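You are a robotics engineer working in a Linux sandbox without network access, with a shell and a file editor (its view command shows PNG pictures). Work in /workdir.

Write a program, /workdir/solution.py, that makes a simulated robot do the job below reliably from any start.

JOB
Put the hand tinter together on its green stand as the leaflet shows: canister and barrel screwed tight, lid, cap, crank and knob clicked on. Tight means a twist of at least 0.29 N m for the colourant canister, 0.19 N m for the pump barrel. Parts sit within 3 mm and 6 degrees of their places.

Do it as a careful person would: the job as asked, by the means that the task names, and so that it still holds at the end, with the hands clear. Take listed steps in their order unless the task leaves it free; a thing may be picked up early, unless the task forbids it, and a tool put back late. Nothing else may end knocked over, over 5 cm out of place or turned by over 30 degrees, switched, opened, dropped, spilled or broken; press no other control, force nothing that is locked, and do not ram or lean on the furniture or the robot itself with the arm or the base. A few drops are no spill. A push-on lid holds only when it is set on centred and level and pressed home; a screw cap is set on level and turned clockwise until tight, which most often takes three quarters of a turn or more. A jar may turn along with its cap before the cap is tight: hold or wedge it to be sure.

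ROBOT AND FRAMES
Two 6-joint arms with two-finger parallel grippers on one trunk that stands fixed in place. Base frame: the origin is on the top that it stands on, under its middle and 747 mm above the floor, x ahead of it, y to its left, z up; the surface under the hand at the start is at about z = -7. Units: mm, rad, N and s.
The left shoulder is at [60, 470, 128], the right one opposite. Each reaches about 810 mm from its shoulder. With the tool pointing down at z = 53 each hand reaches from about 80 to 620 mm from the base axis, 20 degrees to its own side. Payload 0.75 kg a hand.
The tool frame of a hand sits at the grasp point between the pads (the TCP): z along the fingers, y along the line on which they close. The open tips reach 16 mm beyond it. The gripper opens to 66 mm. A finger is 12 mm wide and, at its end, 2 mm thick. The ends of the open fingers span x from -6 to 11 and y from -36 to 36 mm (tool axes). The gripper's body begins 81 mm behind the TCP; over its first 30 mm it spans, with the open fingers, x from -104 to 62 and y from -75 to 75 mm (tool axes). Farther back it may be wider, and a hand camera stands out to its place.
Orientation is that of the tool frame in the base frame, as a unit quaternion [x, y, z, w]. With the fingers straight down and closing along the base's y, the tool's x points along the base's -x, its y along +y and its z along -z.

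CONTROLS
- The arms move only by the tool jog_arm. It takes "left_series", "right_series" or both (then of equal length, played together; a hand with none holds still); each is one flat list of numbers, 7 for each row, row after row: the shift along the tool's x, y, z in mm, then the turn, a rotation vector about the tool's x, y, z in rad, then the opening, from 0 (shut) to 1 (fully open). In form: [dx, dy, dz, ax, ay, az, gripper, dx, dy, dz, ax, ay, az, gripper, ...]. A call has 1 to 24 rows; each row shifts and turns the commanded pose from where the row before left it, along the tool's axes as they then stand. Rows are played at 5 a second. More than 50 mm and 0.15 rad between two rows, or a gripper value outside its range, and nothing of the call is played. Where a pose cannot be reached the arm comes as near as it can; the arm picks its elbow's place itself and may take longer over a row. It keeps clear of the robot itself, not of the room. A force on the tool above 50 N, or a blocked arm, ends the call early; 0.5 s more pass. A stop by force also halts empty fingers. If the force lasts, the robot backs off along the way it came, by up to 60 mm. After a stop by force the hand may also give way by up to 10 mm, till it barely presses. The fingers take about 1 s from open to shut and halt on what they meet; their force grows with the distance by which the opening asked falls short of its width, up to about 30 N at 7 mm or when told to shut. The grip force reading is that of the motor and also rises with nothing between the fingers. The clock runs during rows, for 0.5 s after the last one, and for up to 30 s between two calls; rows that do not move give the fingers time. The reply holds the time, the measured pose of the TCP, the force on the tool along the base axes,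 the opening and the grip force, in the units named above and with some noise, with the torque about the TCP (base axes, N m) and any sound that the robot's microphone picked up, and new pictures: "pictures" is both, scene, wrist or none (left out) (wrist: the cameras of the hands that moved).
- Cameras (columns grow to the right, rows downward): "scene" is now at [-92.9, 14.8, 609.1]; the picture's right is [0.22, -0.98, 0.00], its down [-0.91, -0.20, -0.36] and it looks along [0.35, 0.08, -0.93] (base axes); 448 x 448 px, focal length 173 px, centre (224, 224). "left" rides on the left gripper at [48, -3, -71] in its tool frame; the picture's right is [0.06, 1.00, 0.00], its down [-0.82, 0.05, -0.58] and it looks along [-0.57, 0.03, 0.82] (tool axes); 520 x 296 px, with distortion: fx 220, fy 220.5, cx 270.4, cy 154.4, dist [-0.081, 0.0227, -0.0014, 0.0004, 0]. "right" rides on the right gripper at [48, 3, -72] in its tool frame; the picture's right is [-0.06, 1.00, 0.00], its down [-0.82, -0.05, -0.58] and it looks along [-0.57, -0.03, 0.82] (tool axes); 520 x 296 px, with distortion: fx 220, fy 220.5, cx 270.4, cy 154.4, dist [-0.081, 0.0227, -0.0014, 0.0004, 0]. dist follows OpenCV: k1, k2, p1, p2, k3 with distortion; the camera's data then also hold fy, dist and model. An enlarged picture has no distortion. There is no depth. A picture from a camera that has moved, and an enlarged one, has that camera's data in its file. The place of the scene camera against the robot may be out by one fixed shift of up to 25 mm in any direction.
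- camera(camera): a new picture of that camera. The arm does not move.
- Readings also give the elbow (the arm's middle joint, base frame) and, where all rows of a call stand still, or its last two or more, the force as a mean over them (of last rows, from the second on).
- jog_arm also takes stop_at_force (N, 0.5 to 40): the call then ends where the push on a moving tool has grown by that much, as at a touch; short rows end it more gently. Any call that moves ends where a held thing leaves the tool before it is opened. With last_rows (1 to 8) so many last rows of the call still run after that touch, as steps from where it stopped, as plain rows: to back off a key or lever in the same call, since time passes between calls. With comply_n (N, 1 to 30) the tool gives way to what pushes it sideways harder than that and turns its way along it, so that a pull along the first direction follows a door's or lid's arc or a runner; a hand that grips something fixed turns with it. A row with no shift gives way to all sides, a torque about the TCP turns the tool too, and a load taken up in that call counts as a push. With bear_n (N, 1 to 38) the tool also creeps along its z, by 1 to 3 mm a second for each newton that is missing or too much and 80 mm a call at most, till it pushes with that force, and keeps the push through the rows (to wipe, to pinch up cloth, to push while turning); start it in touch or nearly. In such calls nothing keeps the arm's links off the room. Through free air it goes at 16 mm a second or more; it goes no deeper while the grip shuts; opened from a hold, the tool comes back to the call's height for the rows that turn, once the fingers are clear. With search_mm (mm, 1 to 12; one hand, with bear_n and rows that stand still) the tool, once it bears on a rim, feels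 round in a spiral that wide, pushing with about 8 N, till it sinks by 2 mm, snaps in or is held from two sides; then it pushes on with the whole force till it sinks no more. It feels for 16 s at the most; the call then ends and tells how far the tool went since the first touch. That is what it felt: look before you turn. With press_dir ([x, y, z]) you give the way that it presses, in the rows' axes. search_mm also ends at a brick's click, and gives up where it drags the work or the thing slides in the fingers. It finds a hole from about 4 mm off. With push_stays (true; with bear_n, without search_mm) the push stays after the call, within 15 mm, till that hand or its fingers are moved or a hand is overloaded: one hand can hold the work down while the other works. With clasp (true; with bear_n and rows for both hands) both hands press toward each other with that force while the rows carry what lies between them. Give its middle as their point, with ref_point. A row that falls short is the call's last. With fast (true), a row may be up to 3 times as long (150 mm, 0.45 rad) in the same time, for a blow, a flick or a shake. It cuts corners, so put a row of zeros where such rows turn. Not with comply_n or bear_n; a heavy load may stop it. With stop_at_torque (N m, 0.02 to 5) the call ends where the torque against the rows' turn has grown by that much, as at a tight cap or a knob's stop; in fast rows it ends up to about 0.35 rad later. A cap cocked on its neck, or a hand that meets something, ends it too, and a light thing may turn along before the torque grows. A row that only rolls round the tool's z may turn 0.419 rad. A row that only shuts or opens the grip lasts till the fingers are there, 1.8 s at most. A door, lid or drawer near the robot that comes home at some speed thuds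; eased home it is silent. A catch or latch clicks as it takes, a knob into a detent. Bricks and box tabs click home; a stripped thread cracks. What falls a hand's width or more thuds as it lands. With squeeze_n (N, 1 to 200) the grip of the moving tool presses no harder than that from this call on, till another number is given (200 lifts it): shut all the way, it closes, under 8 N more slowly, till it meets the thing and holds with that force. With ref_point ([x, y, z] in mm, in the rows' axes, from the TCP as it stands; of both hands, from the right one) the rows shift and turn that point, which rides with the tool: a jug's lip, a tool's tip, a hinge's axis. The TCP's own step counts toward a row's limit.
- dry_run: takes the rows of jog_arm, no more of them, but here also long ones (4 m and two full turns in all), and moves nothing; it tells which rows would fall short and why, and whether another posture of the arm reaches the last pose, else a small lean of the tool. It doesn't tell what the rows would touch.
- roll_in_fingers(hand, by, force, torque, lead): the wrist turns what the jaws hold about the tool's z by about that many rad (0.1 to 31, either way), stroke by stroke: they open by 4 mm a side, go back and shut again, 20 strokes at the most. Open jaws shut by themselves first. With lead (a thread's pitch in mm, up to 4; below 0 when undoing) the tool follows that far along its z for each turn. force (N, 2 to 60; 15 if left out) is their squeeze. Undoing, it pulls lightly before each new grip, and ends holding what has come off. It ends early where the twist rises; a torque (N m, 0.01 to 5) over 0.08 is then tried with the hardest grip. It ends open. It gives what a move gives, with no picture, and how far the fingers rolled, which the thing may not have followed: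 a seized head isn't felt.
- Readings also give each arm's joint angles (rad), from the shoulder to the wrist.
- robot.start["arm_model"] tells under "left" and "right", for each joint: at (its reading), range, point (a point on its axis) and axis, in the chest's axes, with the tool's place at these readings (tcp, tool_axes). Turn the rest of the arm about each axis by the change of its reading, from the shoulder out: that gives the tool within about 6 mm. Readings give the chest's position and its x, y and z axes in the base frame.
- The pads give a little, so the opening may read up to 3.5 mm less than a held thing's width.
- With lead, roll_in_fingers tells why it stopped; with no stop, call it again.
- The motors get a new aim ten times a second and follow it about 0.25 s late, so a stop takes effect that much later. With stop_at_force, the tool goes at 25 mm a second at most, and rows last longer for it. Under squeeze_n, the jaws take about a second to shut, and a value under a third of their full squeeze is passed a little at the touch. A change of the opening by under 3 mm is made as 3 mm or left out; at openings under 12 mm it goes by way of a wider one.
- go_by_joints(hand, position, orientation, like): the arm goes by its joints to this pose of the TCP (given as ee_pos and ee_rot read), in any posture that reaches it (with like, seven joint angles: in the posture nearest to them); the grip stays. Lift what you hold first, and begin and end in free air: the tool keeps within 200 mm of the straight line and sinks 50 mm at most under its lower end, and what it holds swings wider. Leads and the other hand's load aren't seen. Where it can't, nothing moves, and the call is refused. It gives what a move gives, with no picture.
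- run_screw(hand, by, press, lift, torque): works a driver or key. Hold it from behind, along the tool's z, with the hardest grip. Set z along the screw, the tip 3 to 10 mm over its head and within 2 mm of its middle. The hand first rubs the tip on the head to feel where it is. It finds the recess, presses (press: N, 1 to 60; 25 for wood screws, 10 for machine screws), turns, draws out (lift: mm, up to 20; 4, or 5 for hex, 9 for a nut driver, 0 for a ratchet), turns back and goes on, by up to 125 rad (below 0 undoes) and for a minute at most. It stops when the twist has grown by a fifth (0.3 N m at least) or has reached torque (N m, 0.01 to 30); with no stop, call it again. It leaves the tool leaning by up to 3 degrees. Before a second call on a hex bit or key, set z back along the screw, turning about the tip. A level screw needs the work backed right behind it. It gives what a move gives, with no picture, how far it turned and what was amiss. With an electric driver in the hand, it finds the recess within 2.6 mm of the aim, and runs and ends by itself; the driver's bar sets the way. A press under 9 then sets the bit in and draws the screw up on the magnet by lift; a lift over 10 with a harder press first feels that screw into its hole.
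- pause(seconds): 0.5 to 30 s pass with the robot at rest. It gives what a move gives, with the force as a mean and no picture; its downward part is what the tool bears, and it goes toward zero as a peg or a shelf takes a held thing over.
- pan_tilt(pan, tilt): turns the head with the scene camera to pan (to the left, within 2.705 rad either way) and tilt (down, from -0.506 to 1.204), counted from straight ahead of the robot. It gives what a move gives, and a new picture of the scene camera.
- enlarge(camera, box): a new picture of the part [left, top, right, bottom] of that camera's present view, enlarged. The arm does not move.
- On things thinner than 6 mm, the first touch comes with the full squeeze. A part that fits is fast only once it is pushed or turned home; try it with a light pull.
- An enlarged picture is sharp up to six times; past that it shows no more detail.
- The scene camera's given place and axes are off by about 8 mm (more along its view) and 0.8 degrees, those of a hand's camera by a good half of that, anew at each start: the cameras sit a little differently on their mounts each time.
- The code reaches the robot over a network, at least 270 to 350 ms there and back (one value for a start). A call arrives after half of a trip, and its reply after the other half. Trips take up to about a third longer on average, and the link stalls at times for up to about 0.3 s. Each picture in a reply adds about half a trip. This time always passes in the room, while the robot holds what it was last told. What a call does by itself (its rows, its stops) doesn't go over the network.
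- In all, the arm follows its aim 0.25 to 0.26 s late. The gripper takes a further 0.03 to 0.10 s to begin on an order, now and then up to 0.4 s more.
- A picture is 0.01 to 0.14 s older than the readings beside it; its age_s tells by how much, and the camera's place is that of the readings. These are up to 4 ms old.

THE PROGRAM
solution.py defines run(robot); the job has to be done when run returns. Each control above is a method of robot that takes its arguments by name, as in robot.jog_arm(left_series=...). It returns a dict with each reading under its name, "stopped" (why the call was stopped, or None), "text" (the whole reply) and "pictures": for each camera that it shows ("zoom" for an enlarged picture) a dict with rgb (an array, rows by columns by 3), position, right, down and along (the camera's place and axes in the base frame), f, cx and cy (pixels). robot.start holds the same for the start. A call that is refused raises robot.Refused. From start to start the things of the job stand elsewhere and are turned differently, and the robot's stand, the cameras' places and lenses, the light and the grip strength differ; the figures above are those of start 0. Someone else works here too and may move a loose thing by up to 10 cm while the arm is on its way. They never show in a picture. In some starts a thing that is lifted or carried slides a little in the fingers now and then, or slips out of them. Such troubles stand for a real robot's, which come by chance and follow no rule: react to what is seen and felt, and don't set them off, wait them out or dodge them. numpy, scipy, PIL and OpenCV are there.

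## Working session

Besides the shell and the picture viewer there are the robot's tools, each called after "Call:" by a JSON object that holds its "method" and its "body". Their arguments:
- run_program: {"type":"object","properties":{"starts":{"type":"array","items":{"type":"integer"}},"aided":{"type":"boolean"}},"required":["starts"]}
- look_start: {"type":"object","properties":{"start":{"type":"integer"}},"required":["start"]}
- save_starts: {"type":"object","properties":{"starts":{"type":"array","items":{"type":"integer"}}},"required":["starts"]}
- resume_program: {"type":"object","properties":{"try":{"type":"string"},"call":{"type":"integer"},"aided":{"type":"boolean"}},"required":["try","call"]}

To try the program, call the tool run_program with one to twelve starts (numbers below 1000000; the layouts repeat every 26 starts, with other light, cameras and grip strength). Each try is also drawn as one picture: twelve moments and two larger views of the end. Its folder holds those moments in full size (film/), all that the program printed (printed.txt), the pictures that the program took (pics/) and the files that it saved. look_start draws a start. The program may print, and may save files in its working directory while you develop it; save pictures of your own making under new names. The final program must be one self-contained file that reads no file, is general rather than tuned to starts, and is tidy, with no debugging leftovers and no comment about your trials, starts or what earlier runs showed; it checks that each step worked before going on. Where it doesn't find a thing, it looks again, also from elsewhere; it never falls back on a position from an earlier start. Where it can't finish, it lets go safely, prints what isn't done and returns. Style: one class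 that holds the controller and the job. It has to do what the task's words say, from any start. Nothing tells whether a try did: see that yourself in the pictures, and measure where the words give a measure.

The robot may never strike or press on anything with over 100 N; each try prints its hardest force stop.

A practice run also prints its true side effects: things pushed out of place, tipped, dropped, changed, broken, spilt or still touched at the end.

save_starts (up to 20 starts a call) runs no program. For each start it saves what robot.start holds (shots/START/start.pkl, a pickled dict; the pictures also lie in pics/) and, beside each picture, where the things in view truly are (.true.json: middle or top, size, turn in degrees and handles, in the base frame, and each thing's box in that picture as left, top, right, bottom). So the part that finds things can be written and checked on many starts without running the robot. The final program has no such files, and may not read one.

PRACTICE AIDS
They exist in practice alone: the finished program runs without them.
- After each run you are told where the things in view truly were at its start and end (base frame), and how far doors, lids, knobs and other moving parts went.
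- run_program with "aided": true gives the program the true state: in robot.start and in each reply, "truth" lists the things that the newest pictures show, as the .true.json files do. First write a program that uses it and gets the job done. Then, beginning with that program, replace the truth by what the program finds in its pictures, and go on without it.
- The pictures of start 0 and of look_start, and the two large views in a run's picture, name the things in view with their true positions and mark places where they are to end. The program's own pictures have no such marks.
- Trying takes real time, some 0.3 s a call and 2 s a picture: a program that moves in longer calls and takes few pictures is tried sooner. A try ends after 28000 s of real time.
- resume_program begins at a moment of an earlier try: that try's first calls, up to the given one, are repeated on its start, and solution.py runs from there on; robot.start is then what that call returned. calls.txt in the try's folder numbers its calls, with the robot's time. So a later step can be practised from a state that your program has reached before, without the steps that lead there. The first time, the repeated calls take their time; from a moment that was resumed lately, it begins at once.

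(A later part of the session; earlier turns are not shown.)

```bash
cd /workdir && wc -l parts/* && cat parts/h_job.py
```

```text
   183 parts/a_geometry.py
   105 parts/b_models.py
   146 parts/c_vision.py
   247 parts/d_search.py
   130 parts/e_arm.py
   303 parts/f_control.py
   261 parts/g_seeing.py
   510 parts/h_job.py
  1885 total
    # ------------------------------------------------------------ choosing a grasp

    def ease(self, side, name, pose, rise):
        """How well each grasp of a part at a pose can be come to, and left upward by rise."""
        grasps = grasps_of(name)
        tools = pose @ grasps.tools
        index = np.flatnonzero((tools[:, 2, 2] < -0.3) & (abs(tools[:, 2, 1]) < 0.55))
        tools = tools[index]
        q = inverse(side, np.array([tools, tools @ shift(0, 0, -20), tools @ shift(0, 0, -NEAR),
                                    shift(0, 0, min(rise / 2, 25)) @ tools, shift(0, 0, rise) @ tools]))
        score, others = np.full(len(index), -np.inf), self.obstacles(name) + self.limits
        for opening in np.unique(grasps.opening):
            some = np.flatnonzero(self.reaches(side, q).all(0) & (grasps.opening[index] == opening))
            balls = arm_balls(side, q[:, some], hand_balls(opening))
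            above, slim = balls[..., 2] - balls[..., 3] - self.table.height, balls[..., 3] < 11
            high = np.where(slim, above - min(self.sunk(name, pose), 0) > 1.2, above > 4).all((0, 2))
            some, balls = some[high], balls[:, high]
            if len(some):
                slim = balls[0, 0, :, 3] < 11
                tips = clearance(balls[:, :, slim], others, 8).min(0)
                rest = clearance(balls[:, :, ~slim], others, 16).min(0)
                score[some] = np.where((tips > 1) & (rest > 1), 1.5 * (tips - 8) + 0.8 * (rest - 16), -np.inf)
        score -= awkwardness(q).max(0) + 8 * abs(tools[:, 2, 1])
        for bad in self.bad_grasps:
            score -= [5 * (norm(bad[:3, 3] - t[:3, 3]) < 25 and angle_between(bad, t) < 25 * DEG) for t in tools]
        good = score > -np.inf
        return Record(side=side, pose=pose, rise=rise, index=index[good], score=score[good], q=q[0, good])

    def sunk(self, name, pose):
        """The height of a part's lowest point over the table; below zero by the error of measurement."""
        return apply(pose, corners_of(SHAPES[name]))[:, 2].min() - self.table.height

    def carry(self, name, here, there):
        """The best way to take a part from one pose to another in one grip."""
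        grasps = grasps_of(name)
        if not len(here.index) or not len(there.index):
            return Record(score=-np.inf)
        start = here.score - grasps.cost[here.index] - 1.5 * np.sqrt(abs(here.q - self.joints(here.side)).max(1))
        total = start[:, None] + there.score - 0.5 * abs(here.q[:, None] - there.q).max(2)
        total[grasps.key[here.index, None] != grasps.key[there.index]] = -np.inf
        i, j = np.unravel_index(total.argmax(), total.shape)
        first, second = here.index[i], there.index[j]
        return Record(score=total[i, j], name=name, side=here.side, rise=here.rise, goal=there.pose, direct=False,
                      tool=here.pose @ grasps.tools[first], grasp=grasps.tools[second],
                      width=grasps.width[first], opening=grasps.opening[first])

    def plan(self, step, favoured):
        """How to move a part next: to its place, or to a spot where it can be gripped better."""
        name, pose = step.name, self.loose[step.name].pose
        entry = self.on_stand(step.x, step.entry)[:3, 3] - pose[:3, 3]
        rise = max(45, entry[2] + 12) if norm(entry[:2]) < 30 else 45
        home = self.ease('left', name, self.on_stand(step.x, step.rest), step.entry - step.rest + HOVER)
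        here = [self.ease('left', name, pose, rise)]
        best = self.carry(name, here[0], home)
        best.direct = True
        best.score += 10 * (favoured == 'left')
        if best.score < -20 or favoured == 'right':
            here = [h for h in (*here, self.ease('right', name, pose, rise)) if len(h.index)]
            for spot, rest in product(self.free_spots(name) if here else [], set_downs(name)):
                staging = self.ease('left', name, shift(*spot) @ rest, 45)
                onward = self.carry(name, staging, home).score
                for h in here:
                    option = self.carry(name, h, staging if h.side == 'left' else
                                        self.ease('right', name, staging.pose, 45))
                    option.score += max(onward, -40) / 2 - 6 - 3 * (rest[2, 2] < 0.9) + 10 * (h.side == favoured)
                    best = max(best, option, key=lambda o: o.score)
        return best if best.score > -np.inf else None

    def free_spots(self, name):
        """A few open places on the table, between the part and the stand."""
        points = np.array([(x, y, self.table.height) for x in range(120, 480, 30) for y in range(-150, 480, 30)])
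        room = np.minimum(clearance(np.c_[points + 10 * Z, np.zeros(len(points))][:, None], self.obstacles(name), 110),
                          [inset(self.table, p) - 30 for p in points])
        merit = room - 0.08 * norm(points - self.last_seen[name], axis=1)
        merit[room < size_of(SHAPES[name]) / 2 + 5] = -np.inf
        chosen = []
        while len(chosen) < 5 and merit.max() > -np.inf:
            chosen.append(points[merit.argmax()])
            merit[norm(points - chosen[-1], axis=1) < 100] = -np.inf
        return chosen

    # ------------------------------------------------------------ handling

    def reach_for(self, step):
        """Bring a hand before a part, looking at it on the way, and return the plan that still holds."""
        name, looked, hopeless = step.name, None, 0
        for count in range(9):
            if name not in self.loose:
                self.search(name)
                looked = None
            plan = self.plan(step, looked)
            if plan:
                side, before, far = plan.side, plan.tool @ shift(0, 0, -NEAR), plan.tool @ shift(0, 0, -FAR)
                left = untwist(inv(self.tool(side)) @ before)
                if looked == side and norm(left[:3]) < 12 + 2 * count and norm(left[3:]) < 0.3:
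                    return plan
                self.call_on(side)
                if self.hands[side].opening != plan.opening:
                    self.grip(side, plan.opening)
                self.travel(side, far if looked != side and self.room(side, inverse(side, far[None]))[0] > 10 else before)
            else:
                hopeless += 1
                side = hopeless < 3 and self.peek(self.loose[name].place[None], np.ones(1))[0]
                if not side:
                    self.false_places.append((name, self.loose.pop(name).place))
                    raise Mishap('no hand can get at it')
            self.look_over(side, name, 110 if looked != side else 25 + size_of(SHAPES[name]) / 2)
            looked = side
        raise Mishap('its place stays unsure')

    def take(self, plan):
        side, hand = plan.side, self.hands[plan.side]
        if hand.opening != plan.opening:
            self.grip(side, plan.opening)
        self.bad_grasps.append(plan.tool)
        self.reach_in(side, plan.tool)
        self.grip(side, 0, squeeze_n=SOFT_SQUEEZE if plan.name in SOFT else FULL_SQUEEZE)
        del self.loose[plan.name]
        self.racked.discard(plan.name)
        if not -5 < self.reading[side + '_width'] - plan.width < 2:
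            raise Mishap('the grip missed')
        off = inv(self.tool(side)) @ plan.tool
        pose, site = off @ inv(plan.grasp), apply(off, PADS)
        pose = nudged(pose, site, np.r_[-site[1] * Y, pose[1, 2] * np.cross(Y, pose[:3, 2])])  # the pads square it up
        hand.load = Record(name=plan.name, solids=SHAPES[plan.name], width=plan.width, opening=plan.opening, pose=pose)
        if self.glide(side, shift(0, 0, plan.rise) @ self.tool(side), 5, stop_at_force=BUMP + 5):
            raise Mishap('it is caught')
        self.bad_grasps.pop()

    def reach_in(self, side, tool):
        """Bring the open fingers round something, moving along them."""
        for back in (32, 18, 10, 4, 0):
            goal = tool @ shift(0, 0, -back)
            stopped = self.glide(side, goal, 4, free=back > 15, stop_at_force=BUMP)
            if stopped or (back < 15 and norm((self.tool(side) - goal)[:3, 3]) > 6):
                raise Mishap('the fingers met something')
        if norm((self.tool(side) - tool)[:3, 3]) > 1.7:
            self.glide(side, tool)

    def check_load(self, side, view):
        """Measure how the part lies between the fingers: it may have slid or swung."""
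        load, tool = self.hands[side].load, self.tool(side)
        kind, local = KINDS[load.name], Record(**vars(view))
        local.pose, local.hidden_by = inv(tool) @ view.pose, [body(view.shot.fingers, np.eye(4))]
        others = [body(b.solids, inv(tool) @ b.pose) for b in self.mounted.values()]
        squash = 1 - (self.reading[side + '_width'] + 0.8) / load.width if load.name in SOFT else 0
        solids = moved(load.solids, frame(np.eye(3) - squash * np.outer(load.pose[1, :3], load.pose[1, :3])))

        def fit_from(slide, swing):
            pose = nudged(load.pose, PADS, np.r_[-slide * tool[2, :3] * (1, 0, 1), swing * DEG * Y])
            fit = refine([local], body(solids, pose), others, [1.8, 0.8, 1.8, 0.02, 0.05, 0.04], 3.5)
            change = fit.pose @ inv(load.pose)
            surprise = np.hypot(norm(apply(change, PADS) - PADS) / 3, angle_between(fit.pose, load.pose) / (4 * DEG))
            fit.rating = (fit.support + fit.all_round) / 2 / kind.usual - 0.06 * np.log(1 + surprise ** 2)
            return fit

        slides = [s for s in (-11, -7, -3, 0, 3, 7, 12, 17) if abs(s - 4) < max(9, size_of(solids) / 5)]
        fit = max((fit_from(*start) for start in product(slides, (0, -4, 4, -10, 10, -20, 20))),
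                  key=lambda other: other.rating)
        if fit.rating < 0.5 or self.reading[side + '_width'] < 0.75 * load.width:
            raise Mishap('it does not lie well between the fingers')
        load.pose = fit.pose
        return fit

    def lower(self, side, pose, caught, rocks=0):
        """Lower the load to a pose, or until it bears on something. Returns the height of its foot.

        The joints are springs, so the length of a step bounds its push. Below caught it may push harder.
        """
        load, stalls = self.hands[side].load, 0
        reached = self.foot_height(side)
        while reached > pose[2, 3] and stalls < (4 if pose[2, 3] + 7 < reached < caught else 2) and not self.clicked:
            if rocks > 0 and stalls < 2:
                self.rock(side, 3 + 1.5 * stalls)
            else:
                self.glide(side, shift(0, 0, reached - pose[2, 3] - 4 - stalls) @ pose @ inv(load.pose), 2.5)
            before, reached = reached, self.foot_height(side)
            stalls, rocks = (stalls + 1, rocks) if before - reached < 1.1 else (0, rocks - 1)
        return reached

    def let_go(self, side, level=None):
        hand = self.hands[side]
        self.relax(side)
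        load, hand.load = hand.load, None
        pose = self.tool(side) @ load.pose
        self.note(load.name, Record(solids=load.solids, pose=pose, level=level, place=apply(pose, middle_of(load.solids))))
        self.grip(side, load.opening)
        self.withdraw(side)

    def set_down(self, side, pose):
        """Put the load on the table."""
        load = self.hands[side].load
        self.travel(side, shift(0, 0, 35) @ pose @ inv(load.pose))
        self.check_load(side, self.look(side, apply(self.tool(side) @ load.pose, middle_of(load.solids)), 60))
        self.come_down(side, shift(0, 0, 7) @ pose @ inv(load.pose))
        self.lower(side, shift(0, 0, -2) @ pose, -np.inf)
        self.let_go(side, self.table.height)

    def fetch(self, step):
        """Get a part into the left hand, held so that it can go to its place."""
        for _ in range(5):
            plan = self.reach_for(step)
            self.take(plan)
            if plan.direct:
                return
            self.set_down(plan.side, plan.goal)
        raise Mishap('no good grip was found')

    # ------------------------------------------------------------ assembling

    def check_base(self, step, view, others):
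        """Measure where what a part goes on lies, as this posture of the arm sees it."""
        stand = stand_pose(self.errors)
        solids = [s for name in step.on for s in moved(self.mounted[name].solids, inv(stand) @ self.mounted[name].pose)]
        others = others + [b for name, b in self.mounted.items() if name not in step.on]
        fit = refine([view], body(solids, stand), others, [2, 2, 1.5, 0.002, 0.002, 0.002], 3)
        self.bias = (fit.pose @ shift(step.x, 0, step.rest) - stand @ shift(step.x, 0, step.rest))[:3, 3]
        if fit.support < 0.4:
            self.bias = np.zeros(3)
        return fit

    def insert(self, step):
        """Set the part in the left hand on its place, and let go."""
        load = self.hands['left'].load
        for _ in range(3):
            self.travel('left', self.on_stand(step.x, step.entry + HOVER) @ inv(load.pose))
            view = self.look_at_column(step, step.entry + HOVER)
            self.check_load('left', view)
            self.check_base(step, view, [body(load.solids, self.tool('left') @ load.pose)])
            start, end = (self.on_stand(step.x, height) @ inv(load.pose) for height in (step.entry + 5, step.rest))
            self.check_way(start, end)
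            self.come_down('left', start)
            if self.feel_in(step):
                self.let_go('left')
                return
            self.glide('left', shift(0, 0, HOVER - 5) @ start, 5)
        raise Mishap('it does not go in')

    def feel_in(self, step):
        """Lower the load on its place. Where it stands on a rim, lift it and try the next likeliest spot."""
        grid = np.mgrid[-4:4.1:0.25, -4:4.1:0.25, :1].reshape(3, -1).T
        chance = 1 / (1 + (norm(grid, axis=1) / 2) ** 2)
        entry, caught = self.on_stand(step.x, step.entry)[:3, 3], self.on_stand(step.x, step.caught)[2, 3]
        reached, depth = entry[2], step.caught - 5 if step.name in STIFF else step.rest - 2
        for _ in range(6):
            aim, foot = grid[chance.argmax()], self.hands['left'].load.pose[:3, 3]
            self.take_aim('left', foot, np.r_[entry[:2], reached] + aim, free=reached > entry[2] - 2.5)
            tried = apply(self.tool('left'), foot) - entry
            reached = self.lower('left', shift(*aim) @ self.on_stand(step.x, depth), caught, rocks=3)
            if step.name in STIFF:
                reached = self.drive(step, caught)
            if reached < caught or self.clicked:
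                return True
            chance *= 1 - 0.9 * np.exp(-(norm((grid - tried)[:, :2], axis=1) / 1.1) ** 4)
            self.rock('left', -POISE)
        return False

    def drive(self, step, caught):
        """Push a stiff part in, harder each time until it moves. Returns the height of its foot."""
        start = self.foot_height('left')
        for force in (9, 13, 17, 22):
            self.bear('left', force, 5)
            if not start - 5 < self.foot_height('left') < caught:
                break
        self.check_load('left', self.look_at_column(step, step.entry))
        if self.foot_height('left') < caught - 5:
            while start - self.foot_height('left') > 1.5 and start > self.on_stand(step.x, step.home)[2, 3]:
                start = self.foot_height('left')
                self.bear('left', force + 2, 12)
        return self.foot_height('left')

    def check_way(self, start, end):
        """Make sure that the hand, as it holds the part now, can go from one pose to another."""
        q = inverse('left', between(start, end, 15))
        balls = hand_balls(self.hands['left'].load.opening)
        if not self.reaches('left', q).all() or clearance(arm_balls('left', q, balls), self.obstacles()).min() < -2:
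            raise Mishap('it has moved too far between the fingers')

    def look_at_column(self, step, foot):
        low, high = min(foot, step.entry) - 30, max(foot, min(step.entry, step.caught + 30)) + step.height
        low = min(low, step.rest) if step.entry - step.rest < 50 else low
        return self.look_at('left', apply(self.on_stand(step.x, 0), turned('', (36, low), (36, high)).corners))

    def inspect(self, step, heights):
        """Look at a part's place. Tells whether the part stands there, its foot at one of some heights."""
        kind, view = KINDS[step.name], self.look_at_column(step, heights[0])
        self.check_base(step, view, [body(kind.solids, self.on_stand(step.x, heights[0]))])
        place, others = self.on_stand(step.x, 0), [b for name, b in self.mounted.items() if name != step.name]

        def fit_from(pose, spread):
            spreads = [spread, spread, 1 + spread, spread / 35, spread / 35, 0.15]
            fit = rated(view, kind, refine([view], body(kind.solids, place @ pose), others, spreads, 3.5), others)
            if spread == 1:
                fit.rating = fit.all_round / kind.usual * ramp(fit.shown, 0.2, 0.45)
            return fit

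        fit = best_of(fit_from(shift(0, 0, foot), 1) for foot in heights)
        rivals = [fit_from(shift(0, 0, foot), 1) for foot in np.arange(max(heights) + 5, step.entry + 3, 4)]
        if fit.rating < 0.8:
            leans, feet = ((22, 45), (step.entry - 5, step.caught - 3)) if step.height < 50 else ((8,), (step.caught,))
            rivals += [fit_from(turn(Z, way) @ shift(lean / 15, 0, foot) @ turn(Y, lean * DEG) @ turn(Z, -way), 5)
                       for way, lean, foot in product(np.arange(0, 360, 45) * DEG, leans, feet)]
            rivals += [fit_from(turn(Z, way * DEG) @ shift(0, 0, heights[0]), 1)
                       for way in range(15, 0 if kind.is_round else 360, 15)]
        fit = max(fit, *rivals, key=lambda other: other.rating + 0.12 * (other is fit))
        offset = inv(place) @ fit.pose
        lean, heading = np.arccos(min(offset[2, 2], 1)), 0 if kind.is_round else np.arctan2(offset[1, 0], offset[0, 0])
        heading = np.arctan(np.tan(heading)) if step.name == 'paddle' else heading
        stands = norm(offset[:2, 3]) < 3 and offset[2, 3] < max(heights) + 3.5 and max(lean / 2, abs(heading)) < 4 * DEG
        self.loose.pop(step.name, None)
        if fit.rating > 0.62:
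            fit.level = None
            fit.stuck = norm(offset[:2, 3]) < 4.5 and offset[2, 3] < step.caught + 2 and abs(heading) < 4 * DEG
            self.note(step.name, fit)
        return fit.rating > 0.62 and stands

    def confirm(self, step, *heights):
        """Inspect a part from where the hand is, and if that shows a fault, from elsewhere too."""
        top, tool = self.on_stand(step.x, step.rest + step.height), self.tool('left')
        aslant = unit((tool @ self.mount('left') - top)[:3, 3])[2] < 0.975
        if aslant and norm((tool - top)[:2, 3]) < 90 and self.inspect(step, heights):
            return True
        self.face(step)
        return self.inspect(step, heights)

    def free_sector(self, step, tool, opening):
        """The widest angle that the upright hand can roll through round a part, and the pose where that begins."""
        q = np.tile(inverse('left', tool), (59, 1))
        q[:, 5] = np.linspace(-2.9, 2.9, 59) + self.offsets('left')[5]
        tools = forward('left', q)
        room = np.min([self.room('left', inverse('left', shift(0, 0, height) @ tools), opening, step.name)
                       for height in (step.home - step.rest, 0, 25)], 0)
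        runs = [list(run) for free, run in groupby(range(len(room)), lambda i: room[i] > 2) if free]
        run = max(runs, key=len, default=[])
        if len(run) < 3:
            raise Mishap('there is no room to turn it')
        return 0.1 * (len(run) - 1), tools[run[0]]

    def screw(self, step):
        """Turn a part clockwise, stroke by stroke, until the twist shows that it is tight.

        The wrist springs back from such a stop, so last strokes follow in which the pads slip.
        """
        width, height, squeeze = SCREW_GRIPS[step.name]
        opening, clear = min(WIDEST, width + 12), step.height - height + 25
        stroke, first = self.free_sector(step, self.on_stand(step.x, step.rest + height + TIP) @ pointing(0), opening)
        self.grip('left', opening)
        self.travel('left', shift(0, 0, clear) @ first)
        if self.come_down('left', first, stop_at_force=BUMP):
            raise Mishap('the fingers met something')
        total, limit, stops, tight = 0.0, TURNS + 4, 0, False
        while total < limit - 0.05:
            start = shift(0, 0, -min(total, TURNS) * LEAD) @ first
            self.roll(inverse('left', start)[5] - self.joints('left')[5], 0.35, 0)
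            if norm((self.tool('left') - start)[:3, 3]) > 1.3:
                self.glide('left', start, free=True)
            self.grip('left', 0, squeeze_n=squeeze if total < TURNS + 0.5 or tight else FULL_SQUEEZE)
            if not -5 < self.reading['left_width'] - width < 2:
                raise Mishap('it is not between the fingers')
            before, angle = self.joints('left')[5], min(stroke, limit - total, max(TURNS - total, 0) + 0.7)
            stopped = self.roll(angle, 0.2 if total + angle < TURNS - 1 else 0.1, LEAD if total < TURNS else 0,
                                **({} if tight else {'stop_at_torque': 1.25 * step.torque}))
            total += max(self.joints('left')[5] - before, 0) if stopped else angle
            stops = stops + 1 if stopped else 0
            if stopped and (total > TURNS - 1 or stops == 3):
                tight, limit = True, total + 0.4
            self.grip('left', opening)
        self.glide('left', shift(0, 0, clear + 10) @ self.tool('left'))
        return tight

    def roll(self, angle, step, lead, **options):
        """Turn the left hand about its own axis, going along it by lead for each rad."""
        self.anchor('left')
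        hand, count = self.hands['left'], int(abs(angle) / step) + 1
        hand.command = inverse('left', forward('left', hand.command) @ shift(0, 0, lead * angle))
        hand.command[5] += angle
        return self.jog('left', np.tile([0, 0, lead, 0, 0, 1], (count, 1)) * angle / count, **options)

    def press(self, step, pose):
        """Press a part home with the fingertips, until it clicks if it is to."""
        top = apply(pose, corners_of([s for s in SHAPES[step.name] if abs(s.middle[0]) < 1])[:, 2].max() * Z)
        tools = shift(*top) @ pointing(self.random.uniform(0, 2 * np.pi, 60)) @ shift(-PAD_X, 0, -TIP)
        sink = self.on_stand(step.x, step.home)[2, 3] - pose[2, 3]
        q = inverse('left', np.array([shift(0, 0, height) @ tools for height in (sink, 0, 30)]))
        room = clearance(arm_balls('left', np.nan_to_num(q), hand_balls(step.tips)[hand_balls(0)[:, 3] > 2]),
                         self.obstacles(step.name), 12).min(0)
        levelling = 50 * abs(tools[:, :3, 1] @ pose[:3, 2])
        merit = np.where(self.reaches('left', q).all(0) & (room > 0),
                         room + levelling - awkwardness(q[0]) - abs(q[0] - self.joints('left')).max(1), -np.inf)
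        if merit.max() == -np.inf:
            raise Mishap('there is no room to press it')
        tool = tools[merit.argmax()]
        self.grip('left', step.tips)
        self.travel('left', shift(0, 0, 36) @ tool)
        if self.come_down('left', shift(0, 0, 5) @ tool, stop_at_force=BUMP):
            raise Mishap('the fingers met something')
        self.take_aim('left', (PAD_X, 0, TIP), top, True)
        self.rock('left', 5)
        forces, enough = ([15, 25, 33, 38], -6) if step.snaps else ([10, 16, 23, 30], 0.5)
        while forces and not self.clicked and self.tool('left')[2, 3] > tool[2, 3] + sink + enough:
            before = self.tool('left')[2, 3]
            self.bear('left', forces[0], 7)
            if before - self.tool('left')[2, 3] < 6:
                del forces[0]
        self.glide('left', shift(0, 0, 40) @ tool, 8)
        if step.snaps and not self.clicked:
            raise Mishap('it does not click')

    @contextmanager
    def avoiding(self, thing):
        self.furniture.append(thing)
        try:
            yield
        finally:
            self.furniture.pop()

    def face(self, step):
        """Bring the open left hand where it sees a part's place aslant."""
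        self.call_on('left')
        self.grip('left', WIDEST)
        target = self.on_stand(step.x, step.rest + step.height / 2)[:3, 3]
        column = turned('', (30, DECK), (30, min(step.entry, step.caught + 60) + step.height))
        with self.avoiding(body([column], self.on_stand(step.x, 0))):
            options = self.vantages('left', target, (150 + step.height / 2, 200 + step.height / 2), 12)
            options = self.random.permutation(options)[:60]
            if not len(options):
                raise Mishap('its place cannot be looked at')
            part = body(SHAPES[step.name], self.on_stand(step.x, step.rest))
            others = [b for name, b in self.mounted.items() if name != step.name]
            cameras = [Record(pose=tool @ self.mount('left'), hidden_by=[], **vars(HAND_LENS))
                       for tool in forward('left', options)]
            cost = [8 * abs(unit(c.pose[:3, 3] - target)[2] - 0.6) - 5 * outline(c, part, others).shown for c in cameras]
            cost += awkwardness(options) + abs(options - self.joints('left')).max(1) / 2
            self.travel('left', forward('left', options[cost.argmin()]))

    def recover(self):
        """After a mishap: put down what is still held, and draw the hands clear."""
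        for side, hand in self.hands.items():
            if hand.load:
                self.put_away(side)
            elif norm(self.tool(side)[:3, 3] - PARKED[side][:3, 3]) > 60:
                if hand.opening == 0:
                    self.grip(side, min(WIDEST, self.reading[side + '_width'] + 12))
                self.withdraw(side)

    def put_away(self, side):
        """Lay the load on a free spot of the table, as it is held, feeling for the table."""
        load, tool = self.hands[side].load, self.tool(side)
        try:
            self.withdraw(side)
            self.last_seen[load.name] = tool[:3, 3]
            below = apply(frame(tool[:3, :3]) @ load.pose, corners_of(load.solids))[:, 2].min()
            goals = np.array([shift(*spot + (30 - below) * Z) @ turn(Z, angle) @ frame(tool[:3, :3])
                              for spot in self.free_spots(load.name) for angle in (0, 0.7, -0.7, 1.5, -1.5)])
            room = self.room(side, inverse(side, goals.reshape(-1, 4, 4)))
            if len(room) and room.max() > 5:
                self.travel(side, goals[room.argmax()])
                self.lower(side, shift(0, 0, -45) @ self.tool(side) @ load.pose, -np.inf)
        finally:
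            if self.hands[side].load:
                self.let_go(side, self.table.height)

    def fit_part(self, step):
        """One attempt at a step of the leaflet."""
        was_brought = norm((self.last_seen.get(step.name, np.inf) - self.on_stand(step.x, 0)[:3, 3])[:2]) < 40
        seated = was_brought and self.confirm(step, step.rest, step.home)
        if not seated:
            self.clicked = False
            self.fetch(step)
            self.insert(step)
            seated = self.clicked or self.confirm(step, step.rest)
        if not seated and not (step.tips and getattr(self.loose.get(step.name), 'stuck', False)):
            raise Mishap('it does not sit on its place')
        if step.torque and not self.screw(step):
            raise Mishap('it does not get tight')
        if not seated or (step.snaps and not self.clicked):
            self.press(step, self.on_stand(step.x, step.rest) if seated else self.loose[step.name].pose)
        if (not seated or step.home < step.rest) and not self.confirm(step, step.home):
            raise Mishap('it is not home')
        self.loose.pop(step.name, None)
        self.mounted[step.name] = body(SHAPES[step.name], stand_pose(self.errors) @ shift(step.x, 0, step.home))

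    def try_step(self, step):
        self.clicked = False
        for attempt in range(ATTEMPTS):
            try:
                if attempt:
                    self.recover()
                self.fit_part(step)
                return
            except (Mishap, self.robot.Refused) as trouble:
                print(f'{step.name}: {trouble}')
        raise Mishap(f'the {step.name} could not be fitted')

    def run(self):
        try:
            self.get_ready()
            for step in STEPS:
                self.try_step(step)
        except (Mishap, self.robot.Refused) as trouble:
            print(f'Giving up: {trouble}. Not done: {", ".join(self.to_do())}.')
        for finish in (self.recover, lambda: self.park('left'), lambda: self.park('right')):
            try:
                finish()
            except (Mishap, self.robot.Refused) as trouble:
                print(f'While clearing the hands: {trouble}')


def run(robot):
    Assembler(robot).run()
```

```bash
cd /workdir && cat parts/e_arm.py parts/f_control.py
```

```text
# ---------------------------------------------------------------- the arms

SIDES = ('left', 'right')
SHOULDER = {'left': np.array([60.0, 470, 128]), 'right': np.array([60.0, -470, 128])}
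PARKED = {'left': shift(230, 560, 330) @ pointing(0), 'right': shift(230, -560, 330) @ pointing(0)}
JOINT_SIGN = {'left': np.array([-1, 1, 1, -1, 1, -1]), 'right': np.ones(6)}
JOINT_LOW = np.array([-3.0, -1.75, 0.3, -2.9, 0.25, -2.95])
JOINT_HIGH = np.array([3.0, 1.18, 2.95, 2.9, 2.14, 2.95])
UPPER_ARM, FOREARM, HAND = np.array([59.55, 0, 300]), 300.0, 199.75
TIP, PAD_X, WIDEST = 16.0, 3.5, 66.0
PADS = np.array([PAD_X, 0, 11])
HAND_LENS = Record(f=220.0, centre=np.array([270.4, 154.4]), size=np.array([520, 296]))


def links(side, q):
    """The poses of the upper arm, the forearm and the tool, for one or many sets of joint angles."""
    q = np.moveaxis(q, -1, 0)
    upper = shift(*SHOULDER[side]) @ turn(Z, q[0]) @ turn(Y, q[1])
    fore = upper @ shift(*UPPER_ARM) @ turn(Y, q[2] - np.pi / 2)
    wrist = fore @ shift(FOREARM, 0, 0) @ turn(X, q[3]) @ turn(Y, q[4]) @ turn(X, q[5])
    return upper, fore, wrist @ shift(HAND, 0, 0) @ turn(Y, np.pi / 2)


def forward(side, q):
    return links(side, q)[2]


@np.errstate(invalid='ignore')
def inverse(side, tool):
    """The joint angles for one or many tool poses, elbow up and wrist bent; NaN out of reach."""
    x, y, z = np.moveaxis(tool[..., :3, 3] - tool[..., :3, 2] * HAND - SHOULDER[side], -1, 0)
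    out, upper = np.hypot(x, y), norm(UPPER_ARM)
    span = np.hypot(out, z)
    rise = np.arctan2(out, z) - np.arccos((upper ** 2 + span ** 2 - FOREARM ** 2) / (2 * upper * span))
    fall = np.arctan2(out - upper * np.sin(rise), z - upper * np.cos(rise))
    swing, lift = np.arctan2(y, x), rise - np.arctan2(UPPER_ARM[0], UPPER_ARM[2])
    m = np.moveaxis(turn(Y, np.pi / 2 - fall) @ turn(Z, -swing) @ tool @ turn(Y, -np.pi / 2), (-2, -1), (0, 1))
    return np.stack([swing, lift, fall - lift, np.arctan2(m[1, 0], -m[2, 0]),
                     np.arccos(np.clip(m[0, 0], -1, 1)), np.arctan2(m[0, 1], m[0, 2])], -1)


def joints_in(reading, side):
    return np.delete(reading[side + '_joint angles'], 2) * JOINT_SIGN[side]


def lag(q, way):
    """How far weight and friction leave the joints from their command, after moving the given way."""
    fore, hand = np.sin(q[1] + q[2]), np.sin(q[1] + q[2] + q[4])
    out = 306 * np.sin(q[1] + 0.196) + 300 * fore
    sag = np.array([0, 0.039 * out + 4 * hand, 10 * fore + 4 * hand, 0, 1 + 4 * hand, 0])
    return (sag - way * np.array([4.5, 0.027 * out, 9 * fore, 3, 2.5, 4.5])) / 1000


def awkwardness(q):
    """A cost for postures near the end of a joint, a stretched elbow or a straight wrist."""
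    room = np.minimum(q - JOINT_LOW, JOINT_HIGH - q)
    return 3 * ramp(room, 0.3, 0).sum(-1) + 1.5 * ramp(abs(q[..., 3]), 0.8, 2.5)


def fingers(width, length=60.0):
    """The two wedges of a gripper, in the tool frame."""
    return [solid('black', [(x, sign * (width / 2 + y), 15.8 - s) for s in (0, length)
                            for x in (-1.4 - 0.345 * s, 8.55 + 0.203 * s)
                            for y in (0.08 + 0.092 * s, 1.84 + 0.432 * s)]) for sign in (-1, 1)]


def hand_balls(width):
    """Balls that fill a gripper, in the tool frame."""
    finger = [(x, width / 2 + 0.96 + 0.262 * s, 15.8 - s, 0.88 + 0.17 * s) for s in (1, 4, 8, 13, 19, 26, 34, 43, 53)
              for x in np.linspace(-0.8 - 0.23 * s, 7.9 + 0.09 * s, 4)]
    finger += [(x, width / 2 + y, z, 15) for x in (-12, 12) for y in (18, 28) for z in (-56, -72)]
    rail = [(x, y, -95, 20) for x in (-13, 13) for y in np.linspace(-61, 61, 7)]
    camera = [(48, 0, -72, 20), (32, 0, -80, 15)]
    bracket = [(x, y, -129, 30) for x in (-82, -56) for y in (-8, 8)]
    wrist = [(0, 0, z, 42) for z in (-125, -155, -185, -215)]
    return np.vstack([finger, np.multiply(finger, (1, -1, 1, 1)), rail, camera, bracket, wrist])


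def arm_balls(side, q, at_tool):
    upper, fore, tool = links(side, q)
    return np.concatenate([placed(upper, np.array([(0, 0, 200, 40), (20, 0, 260, 45), (60, 0, 300, 45)])),
                           placed(fore, np.array([(x, 0, 0, 40) for x in (55, 110, 165, 220, 260)])),
                           placed(tool, at_tool)], -2)


# ---------------------------------------------------------------- grasps

# Where a part may be held, the best place first: its width and height there, and how far the tips pass it.
SITES = {
    'seal': [(38, 4, 2), (38, 5, 1)],
    'canister': [(56, 80, 6), (56, 58, 6), (56, 36, 6), (56, 18, 6)],
    'paddle': [(12, 97, 4), (12, 98, 1.5), (12, 80, 3)],
    'lid': [(58, 12, 4.5), (58, 13, 2), (58, 11, 1)],
    'crank': [(22, 10.5, 4), (22, 12, 2)],
    'valve': [(16, 18.5, 4), (16, 19, 2), (16, 16.5, 1.5)],
    'barrel': [(30, 75, 6), (30, 52, 6), (36, 18, 5)],
    'plunger': [(12, 82, 4), (12, 80, 2), (12, 50, 3)],
    'cap': [(34, 12.5, 4.5), (34, 13, 2), (34, 11, 1)],
    'collar': [(24, 7.5, 4), (24, 9, 2.5)],
    'knob': [(30, 19, 4), (30, 19, 2)],
}


@lru_cache(None)
def grasps_of(name):
    """All ways to hold a part. Those with the same key differ only by the part's symmetry."""
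    rows = []
    for rank, (width, height, beyond) in enumerate(SITES[name]):
        opening = min(WIDEST, width + (9 if name == 'crank' else 14))
        slant, around, roll = (a.ravel() for a in np.meshgrid(
            (0, 15, 30, 40, 48, 56, 70, 90, 110, 124, 132, 140), range(0, 360, 15), (0, 180)))
        tools = (shift(0, 0, height) @ pointing(around * DEG, slant * DEG, roll * DEG)
                 @ shift(-PAD_X, 0, beyond - TIP))
        gap = clearance(placed(tools, hand_balls(opening)), [body(SHAPES[name], np.eye(4))], 4)
        key = ((rank * 360 + slant) * 360 + roll) * 360 + around % {'crank': 360, 'paddle': 180}.get(name, 1)
        cost = 1.5 * rank + slant / 8 + 4 - gap
        rows += [(*row, width, opening) for *row, free in zip(tools, key, cost, gap > 0.8) if free]
    return Record(**dict(zip(('tools', 'key', 'cost', 'width', 'opening'), map(np.array, zip(*rows)))))


def set_downs(name):
    """The attitudes in which a part may be put on the table. Lid and cap also tip upright from their rim."""
    solids = SHAPES[name]
    lying = {'lid': [(84,)], 'cap': [(88,)], 'seal': [], 'collar': [], 'crank': [(8, 90), (8, -90)],
             'paddle': [(90, 0, 78)], 'barrel': [(92.6,)], 'plunger': [(93.8,)], 'knob': [(70,), (90,)]}.get(name, [(90,)])
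    upright = [] if name == 'paddle' else [turn(Z, yaw * DEG) for yaw in range(0, 360, 90 if name == 'crank' else 360)]
    poses = upright + [turn(Z, yaw * DEG) @ resting(solids, *a) for a in lying for yaw in range(0, 360, 45)]
    return [shift(*-apply(pose, middle_of(solids))[:2], 0) @ pose for pose in poses]


# ---------------------------------------------------------------- calibration

# What is measured at each start: for each arm six joint offsets and six errors of its camera's
# mount, six errors of the scene camera, and the stand's x, y, z and heading.
SLOTS = {'left': np.arange(12), 'right': np.arange(12, 24), 'scene': np.arange(24, 30), 'stand': np.arange(30, 34)}
ARM_DOUBT = np.r_[np.array([1, 0.6, 0.6, 2, 2, 2.5]) * DEG, 4, 4, 4, [0.5 * DEG] * 3]
DOUBT = np.r_[ARM_DOUBT, ARM_DOUBT, 15, 15, 15, [0.8 * DEG] * 3, 1e3, 1e3, 5, 10]
NOMINAL = np.r_[np.zeros(32), -5, 0]


def true_poses(shot, errors):
    """Where the camera, and the tool that it rides on, were for a picture."""
    own = errors[SLOTS[shot.camera]]
    camera = shot.given @ twist(own[-6:])
    if shot.camera == 'scene':
        return camera, None
    correction = forward(shot.camera, shot.q + own[:6]) @ inv(forward(shot.camera, shot.q))
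    return correction @ camera, correction @ shot.tool


def stand_pose(errors):
    x, y, z, heading = errors[SLOTS['stand']]
    return shift(x, y, z) @ turn(Z, heading)


def adjusted(errors, free, evidence):
    """The errors that best explain the edges seen of the stand and the fingers."""
    def misfit(values):
        trial = errors.copy()
        trial[free] = values
        parts = [((trial - NOMINAL) / DOUBT)[free]]
        for shot, solids, m in evidence:
            camera, tool = true_poses(shot, trial)
            world = apply(stand_pose(trial) if solids is STAND else tool, m.points)
            pixels = project(Record(pose=camera, f=m.view.f, centre=m.view.centre), world)
            error = ((pixels - m.targets) * m.normals).sum(1) / 0.6
            parts.append(error / (1 + (error / 2) ** 2) ** 0.25 * np.sqrt(m.weight * min(1, 40 / len(error))))
        return np.concatenate(parts)
    result = errors.copy()
    result[free] = least_squares(misfit, errors[free], x_scale='jac', ftol=1e-5).x
    return result


# ---------------------------------------------------------------- the controller and the job

NEAR, FAR, HOVER = 50.0, 110.0, 24.0  # from where the hand looks before it grips, and before it inserts
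POISE = 4.5  # from where it takes aim
SOFT_SQUEEZE, FULL_SQUEEZE = 3, 200
TURNS, LEAD = 6 * np.pi, 1 / np.pi  # both threads: three turns of 2 mm
SCREW_GRIPS = {'canister': (56, 85, 20), 'barrel': (30, 80, FULL_SQUEEZE)}  # width, height of the tips, squeeze
ATTEMPTS = 8
DEAD_BAND = np.array([1, 1.2, 1.2, 1.5, 1.5, 6]) / 1000
BUMP = 22.0


class Mishap(Exception):
    """Something went wrong that another attempt may put right."""


class Assembler:
    """Drives both arms. The left one assembles; the right one brings what is beyond its reach."""

    def __init__(self, robot):
        self.robot, self.reading = robot, robot.start
        self.errors, self.bias = NOMINAL.copy(), np.zeros(3)
        self.hands = {}
        for side in SIDES:
            q = joints_in(self.reading, side)
            self.hands[side] = Record(command=q - lag(q, 0), sag=np.zeros(6), drag=np.zeros(6),
                                      mount=inv(forward(side, q)) @ given_pose(robot.start['pictures'][side]),
                                      opening=WIDEST, load=None)
        self.table = Record(height=NOMINAL[32], rim=None)
        self.trunk = [body(POLE, np.eye(4))] + [body(ARM_FOOT, shift(*SHOULDER[side][:2], 0)) for side in SIDES]
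        self.furniture, self.limits, self.rack, self.loose, self.mounted = [], [], [], {}, {}
        self.racked, self.last_seen, self.false_places, self.bad_grasps = set(), {}, [], []
        self.clicked = False
        self.random = np.random.default_rng(0)

    # ------------------------------------------------------------ state

    def joints(self, side):
        return joints_in(self.reading, side) + self.offsets(side)

    def offsets(self, side):
        return self.errors[SLOTS[side][:6]]

    def read_tool(self, side):
        return frame(forward(side, joints_in(self.reading, side))[:3, :3], self.reading[side + '_ee_pos'])

    def tool(self, side):
        read = forward(side, joints_in(self.reading, side))
        return forward(side, self.joints(side)) @ inv(read) @ self.read_tool(side)

    def mount(self, side):
        return self.hands[side].mount @ twist(self.errors[SLOTS[side][6:]])

    def foot_height(self, side):
        return (self.tool(side) @ self.hands[side].load.pose)[2, 3]

    def on_stand(self, x, height):
        return shift(*self.bias) @ stand_pose(self.errors) @ shift(x, 0, height)

    def fixed(self):
        return [*self.trunk, *self.furniture, *self.rack, *self.mounted.values()]

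    def obstacles(self, but=None):
        return self.fixed() + [part for name, part in self.loose.items() if name != but]

    def reaches(self, side, q):
        return np.all((q - self.offsets(side) > JOINT_LOW) & (q - self.offsets(side) < JOINT_HIGH), -1)

    def room(self, side, q, opening=None, but=None):
        """For each posture, the least gap between the arm with its load and anything else."""
        hand = self.hands[side]
        at_tool = hand_balls(self.reading[side + '_width'] if opening is None else opening)
        if hand.load:
            at_tool = np.vstack([at_tool, placed(hand.load.pose, skin(hand.load.solids))])
        gaps, valid = np.full(len(q), -np.inf), self.reaches(side, q)
        balls = arm_balls(side, q[valid], at_tool)
        above = (balls[..., 2] - balls[..., 3]).min(-1) - self.table.height
        gaps[valid] = np.minimum(clearance(balls, self.obstacles(but) + self.limits), above)
        return gaps

    # ------------------------------------------------------------ motion

    def take_in(self, side, reading):
        """Keep the reply to a move. Tells whether a stop that was asked for came."""
        hand, self.reading, stopped = self.hands[side], reading, reading['stopped'] or ''
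        self.clicked |= bool(re.search('heard:.*(snap|click)', reading['text']))
        if stopped or 'short by' in reading['text']:
            hand.command = None
        if hand.load and ('left the tool' in stopped or reading[side + '_width'] < hand.load.width / 2):
            self.last_seen[hand.load.name], hand.load = self.tool(side)[:3, 3], None
            raise Mishap('it slipped out of the fingers')
        if 'passed its limit' in stopped or 'blocked' in stopped:
            raise Mishap('the hand met something')
        return bool(stopped)

    def jog(self, side, rows, **options):
        """Play rows of six numbers. Tells whether a stop that was asked for came."""
        series = np.c_[rows, np.full(len(rows), self.hands[side].opening / WIDEST)]
        calls = [{side + '_series': series[first:first + 24].ravel().tolist()} for first in range(0, len(series), 24)]
        return any(self.take_in(side, self.robot.jog_arm(**call, **options)) for call in calls)

    def command_for(self, side, q, way):
        """The command that brings the joints to a posture when they come the given way."""
        hand = self.hands[side]
        return q - self.offsets(side) - lag(q, way) - hand.sag + way * hand.drag

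    def anchor(self, side):
        """Rows count from the commanded pose. Where a stop has left that unknown, command a known one."""
        hand = self.hands[side]
        if hand.command is None:
            command = self.command_for(side, self.joints(side), 0)
            pose = forward(side, command)
            try:
                self.take_in(side, self.robot.go_by_joints(
                    hand=side, position=pose[:3, 3].tolist(), like=np.insert(command * JOINT_SIGN[side], 2, 0).tolist(),
                    orientation=Rotation.from_matrix(pose[:3, :3]).as_quat().tolist()))
            except self.robot.Refused:
                command = joints_in(self.reading, side)
            hand.command = command

    def follow(self, side, path, free=False, **options):
        """Move through some postures, commanding each joint ahead by what it will lag.

        A move that ends in free air teaches how far that was off.
        """
        hand = self.hands[side]
        if np.isnan(path).any():
            raise Mishap('a pose is out of reach')
        self.anchor(side)
        start = last = self.joints(side)
        way, poses = np.zeros(6), [forward(side, hand.command)]
        for q in path:
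            moves = abs(q - last) > DEAD_BAND
            way, last = np.where(moves, np.sign(q - last), way), np.where(moves, q, last)
            hand.command = self.command_for(side, last, way)
            poses.extend(between(poses[-1], forward(side, hand.command), 45, 0.145))
        stopped = self.jog(side, [untwist(inv(a) @ b) for a, b in zip(poses, poses[1:])], **options)
        if free and hand.command is not None:
            q = self.joints(side)
            way = np.where(way, way, np.sign(q - start) * (abs(q - start) > 2 * DEAD_BAND))
            surprise = np.clip(self.command_for(side, q, way) - hand.command, -0.015, 0.015) * abs(way)
            hand.sag = np.clip(hand.sag + 0.45 * surprise, -0.035, 0.035)
            hand.drag = np.clip(hand.drag - 0.15 * way * surprise, -0.003, 0.008)
        return stopped

    def glide(self, side, goal, step=10.0, **options):
        """Move the tool along a straight line."""
        return self.follow(side, inverse(side, between(self.tool(side), goal, step)), **options)

    def come_down(self, side, goal, **options):
        """Come to a pose from above, in ever shorter moves."""
        return any(self.glide(side, shift(0, 0, above) @ goal, 4, free=True, **options) for above in (12, 5, 0))

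    def rock(self, side, drop):
        """Lower the hand by the shoulder alone, so that it keeps to one arc however the joints stick."""
        step = np.eye(6)[1] * drop / norm((self.tool(side)[:3, 3] - SHOULDER[side])[:2])
        self.follow(side, self.joints(side) + np.outer((0.5, 1), step))

    def relax(self, side):
        self.follow(side, self.joints(side)[None])

    def take_aim(self, side, foot, target, free):
        """Hover with a point of the tool's frame where rocking will lower it exactly on a target."""
        for count in range(9 if free else 2):
            q, gap = self.joints(side), target - apply(self.tool(side), foot)
            rates = np.array([1e3 * apply(forward(side, q + d) - forward(side, q), foot) for d in 1e-3 * np.eye(6)])
            if norm(gap - rates[1] * gap[2] / rates[1, 2]) < 0.45 + 0.05 * count:
                return
            joints = max(([1, 3, 4], [1, 0, 4], [1, 0, 3]),
                         key=lambda j: abs(np.linalg.det(rates[j])) * (0.4 if 0 in j else 1))
            change = np.linalg.solve(rates[joints].T, gap)
            change[0] += POISE / rates[1, 2]
            change[0] *= abs(change[0] * rates[1, 2]) > 1.8
            q[joints] += np.clip(change, -0.04, 0.04)
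            self.follow(side, q[None], free)

    def leg(self, side, start, end, step):
        """Postures on the straight way between two, with the tool's steps about so long."""
        tools = forward(side, np.linspace(start, end, 9))
        length = max(norm(np.diff(tools[:, :3, 3], axis=0), axis=1).max(),
                     250 * max(map(angle_between, tools, tools[1:]))) * 8
        return np.linspace(start, end, int(length / step) + 2)

    def route(self, side, end):
        """The corners of a free way to a posture."""
        start = self.joints(side)
        margin = 1e-3 + np.zeros(6)
        start = np.clip(start, JOINT_LOW + self.offsets(side) + margin, JOINT_HIGH + self.offsets(side) - margin)
        first, last = self.room(side, np.array([start, end]))
        if last < -2:
            raise Mishap('there is no room for the hand')

        def raised(q, height):
            tool = forward(side, q)
            inward = unit((SHOULDER[side] - tool[:3, 3]) * (1, 1, 0))
            options = inverse(side, np.array([shift(*height * Z + back * inward) @ tool for back in (0, 40, 90)]))
            return list(options[self.reaches(side, options)][:1])

        def detours():
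            yield []
            rise = forward(side, end)[2, 3] - forward(side, start)[2, 3]
            for extra in (0, 50, 110, 180):
                yield raised((start + end) / 2, abs(rise) / 2 + extra + 20)
                yield raised(start, max(rise, 0) + extra) + raised(end, max(-rise, 0) + extra)
            for out, up in product((290, 210), (0, 60, 150)):
                tucked = inverse(side, shift(*SHOULDER[side] + (out, 0, 200)) @ pointing(0))
                yield (raised(start, up) + [np.r_[q[0], tucked[1:5], q[5]] for q in (start, end)] + raised(end, up))
            for _ in range(150):
                share, (up, over, down) = self.random.random(6), self.random.random(3) * (150, 250, 150)
                middle = start + (end - start) * share + self.random.normal(0, 0.25, 6)
                yield raised(start, up) + raised(middle, over) + raised(end, down)

        best = (-np.inf, None)
        for count, corners in enumerate(detours()):
            corners = [start, *corners, end]
            path = np.vstack([self.leg(side, a, b, 12)[1:] for a, b in zip(corners, corners[1:])])
            gone = 12 * np.arange(len(path))
            wanted = np.minimum(np.minimum(first + 0.1 * gone, last + 0.1 * gone[::-1]) - 1, 22)
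            spare = ((self.room(side, path) - wanted) / np.maximum(wanted, 4)).min()
            best = max(best, (spare, corners), key=lambda b: b[0])
            if best[0] > -0.01 * min(count, 60):
                return best[1]
        raise Mishap('there is no free way')

    def travel(self, side, goal):
        """Move through free air to a tool pose."""
        corners = self.route(side, inverse(side, goal))
        for start, end in zip(corners, corners[1:]):
            if abs(end - start).max() > 0.003:
                shares = np.linspace(0, 1, len(self.leg(side, start, end, 24)) + 1)[1:, None]
                self.follow(side, start + (end - start) * (shares - np.sin(2 * np.pi * shares) / 16))
        if norm(self.tool(side)[:3, 3] - goal[:3, 3]) > 25:
            raise Mishap('the arm fell short')

    def grip(self, side, opening, **options):
        self.hands[side].opening = opening
        self.jog(side, np.zeros((1, 6)), **options)

    def bear(self, side, force, rows, **options):
        """Press straight down with a force, for the time of some rows."""
        self.jog(side, np.zeros((rows, 6)), bear_n=force, press_dir=(-self.tool(side)[2, :3]).tolist(), **options)
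        self.hands[side].command = None

    def withdraw(self, side):
        """Draw the hand back along its fingers or upward, whichever has more room."""
        tool = self.tool(side)
        goals = [goal for d in (NEAR, NEAR / 2) for goal in (tool @ shift(0, 0, -d), shift(0, 0, d) @ tool)]
        rooms = [min(self.room(side, inverse(side, between(tool, goal, 6))).min(), 0) for goal in goals]
        if np.isfinite(max(rooms)):
            self.glide(side, goals[np.argmax(rooms)], 8)

    def park(self, side):
        if norm(self.tool(side)[:3, 3] - PARKED[side][:3, 3]) > 60:
            self.travel(side, PARKED[side])

    def call_on(self, side):
        """Clear the other arm away."""
        self.park(SIDES[side == 'left'])
```

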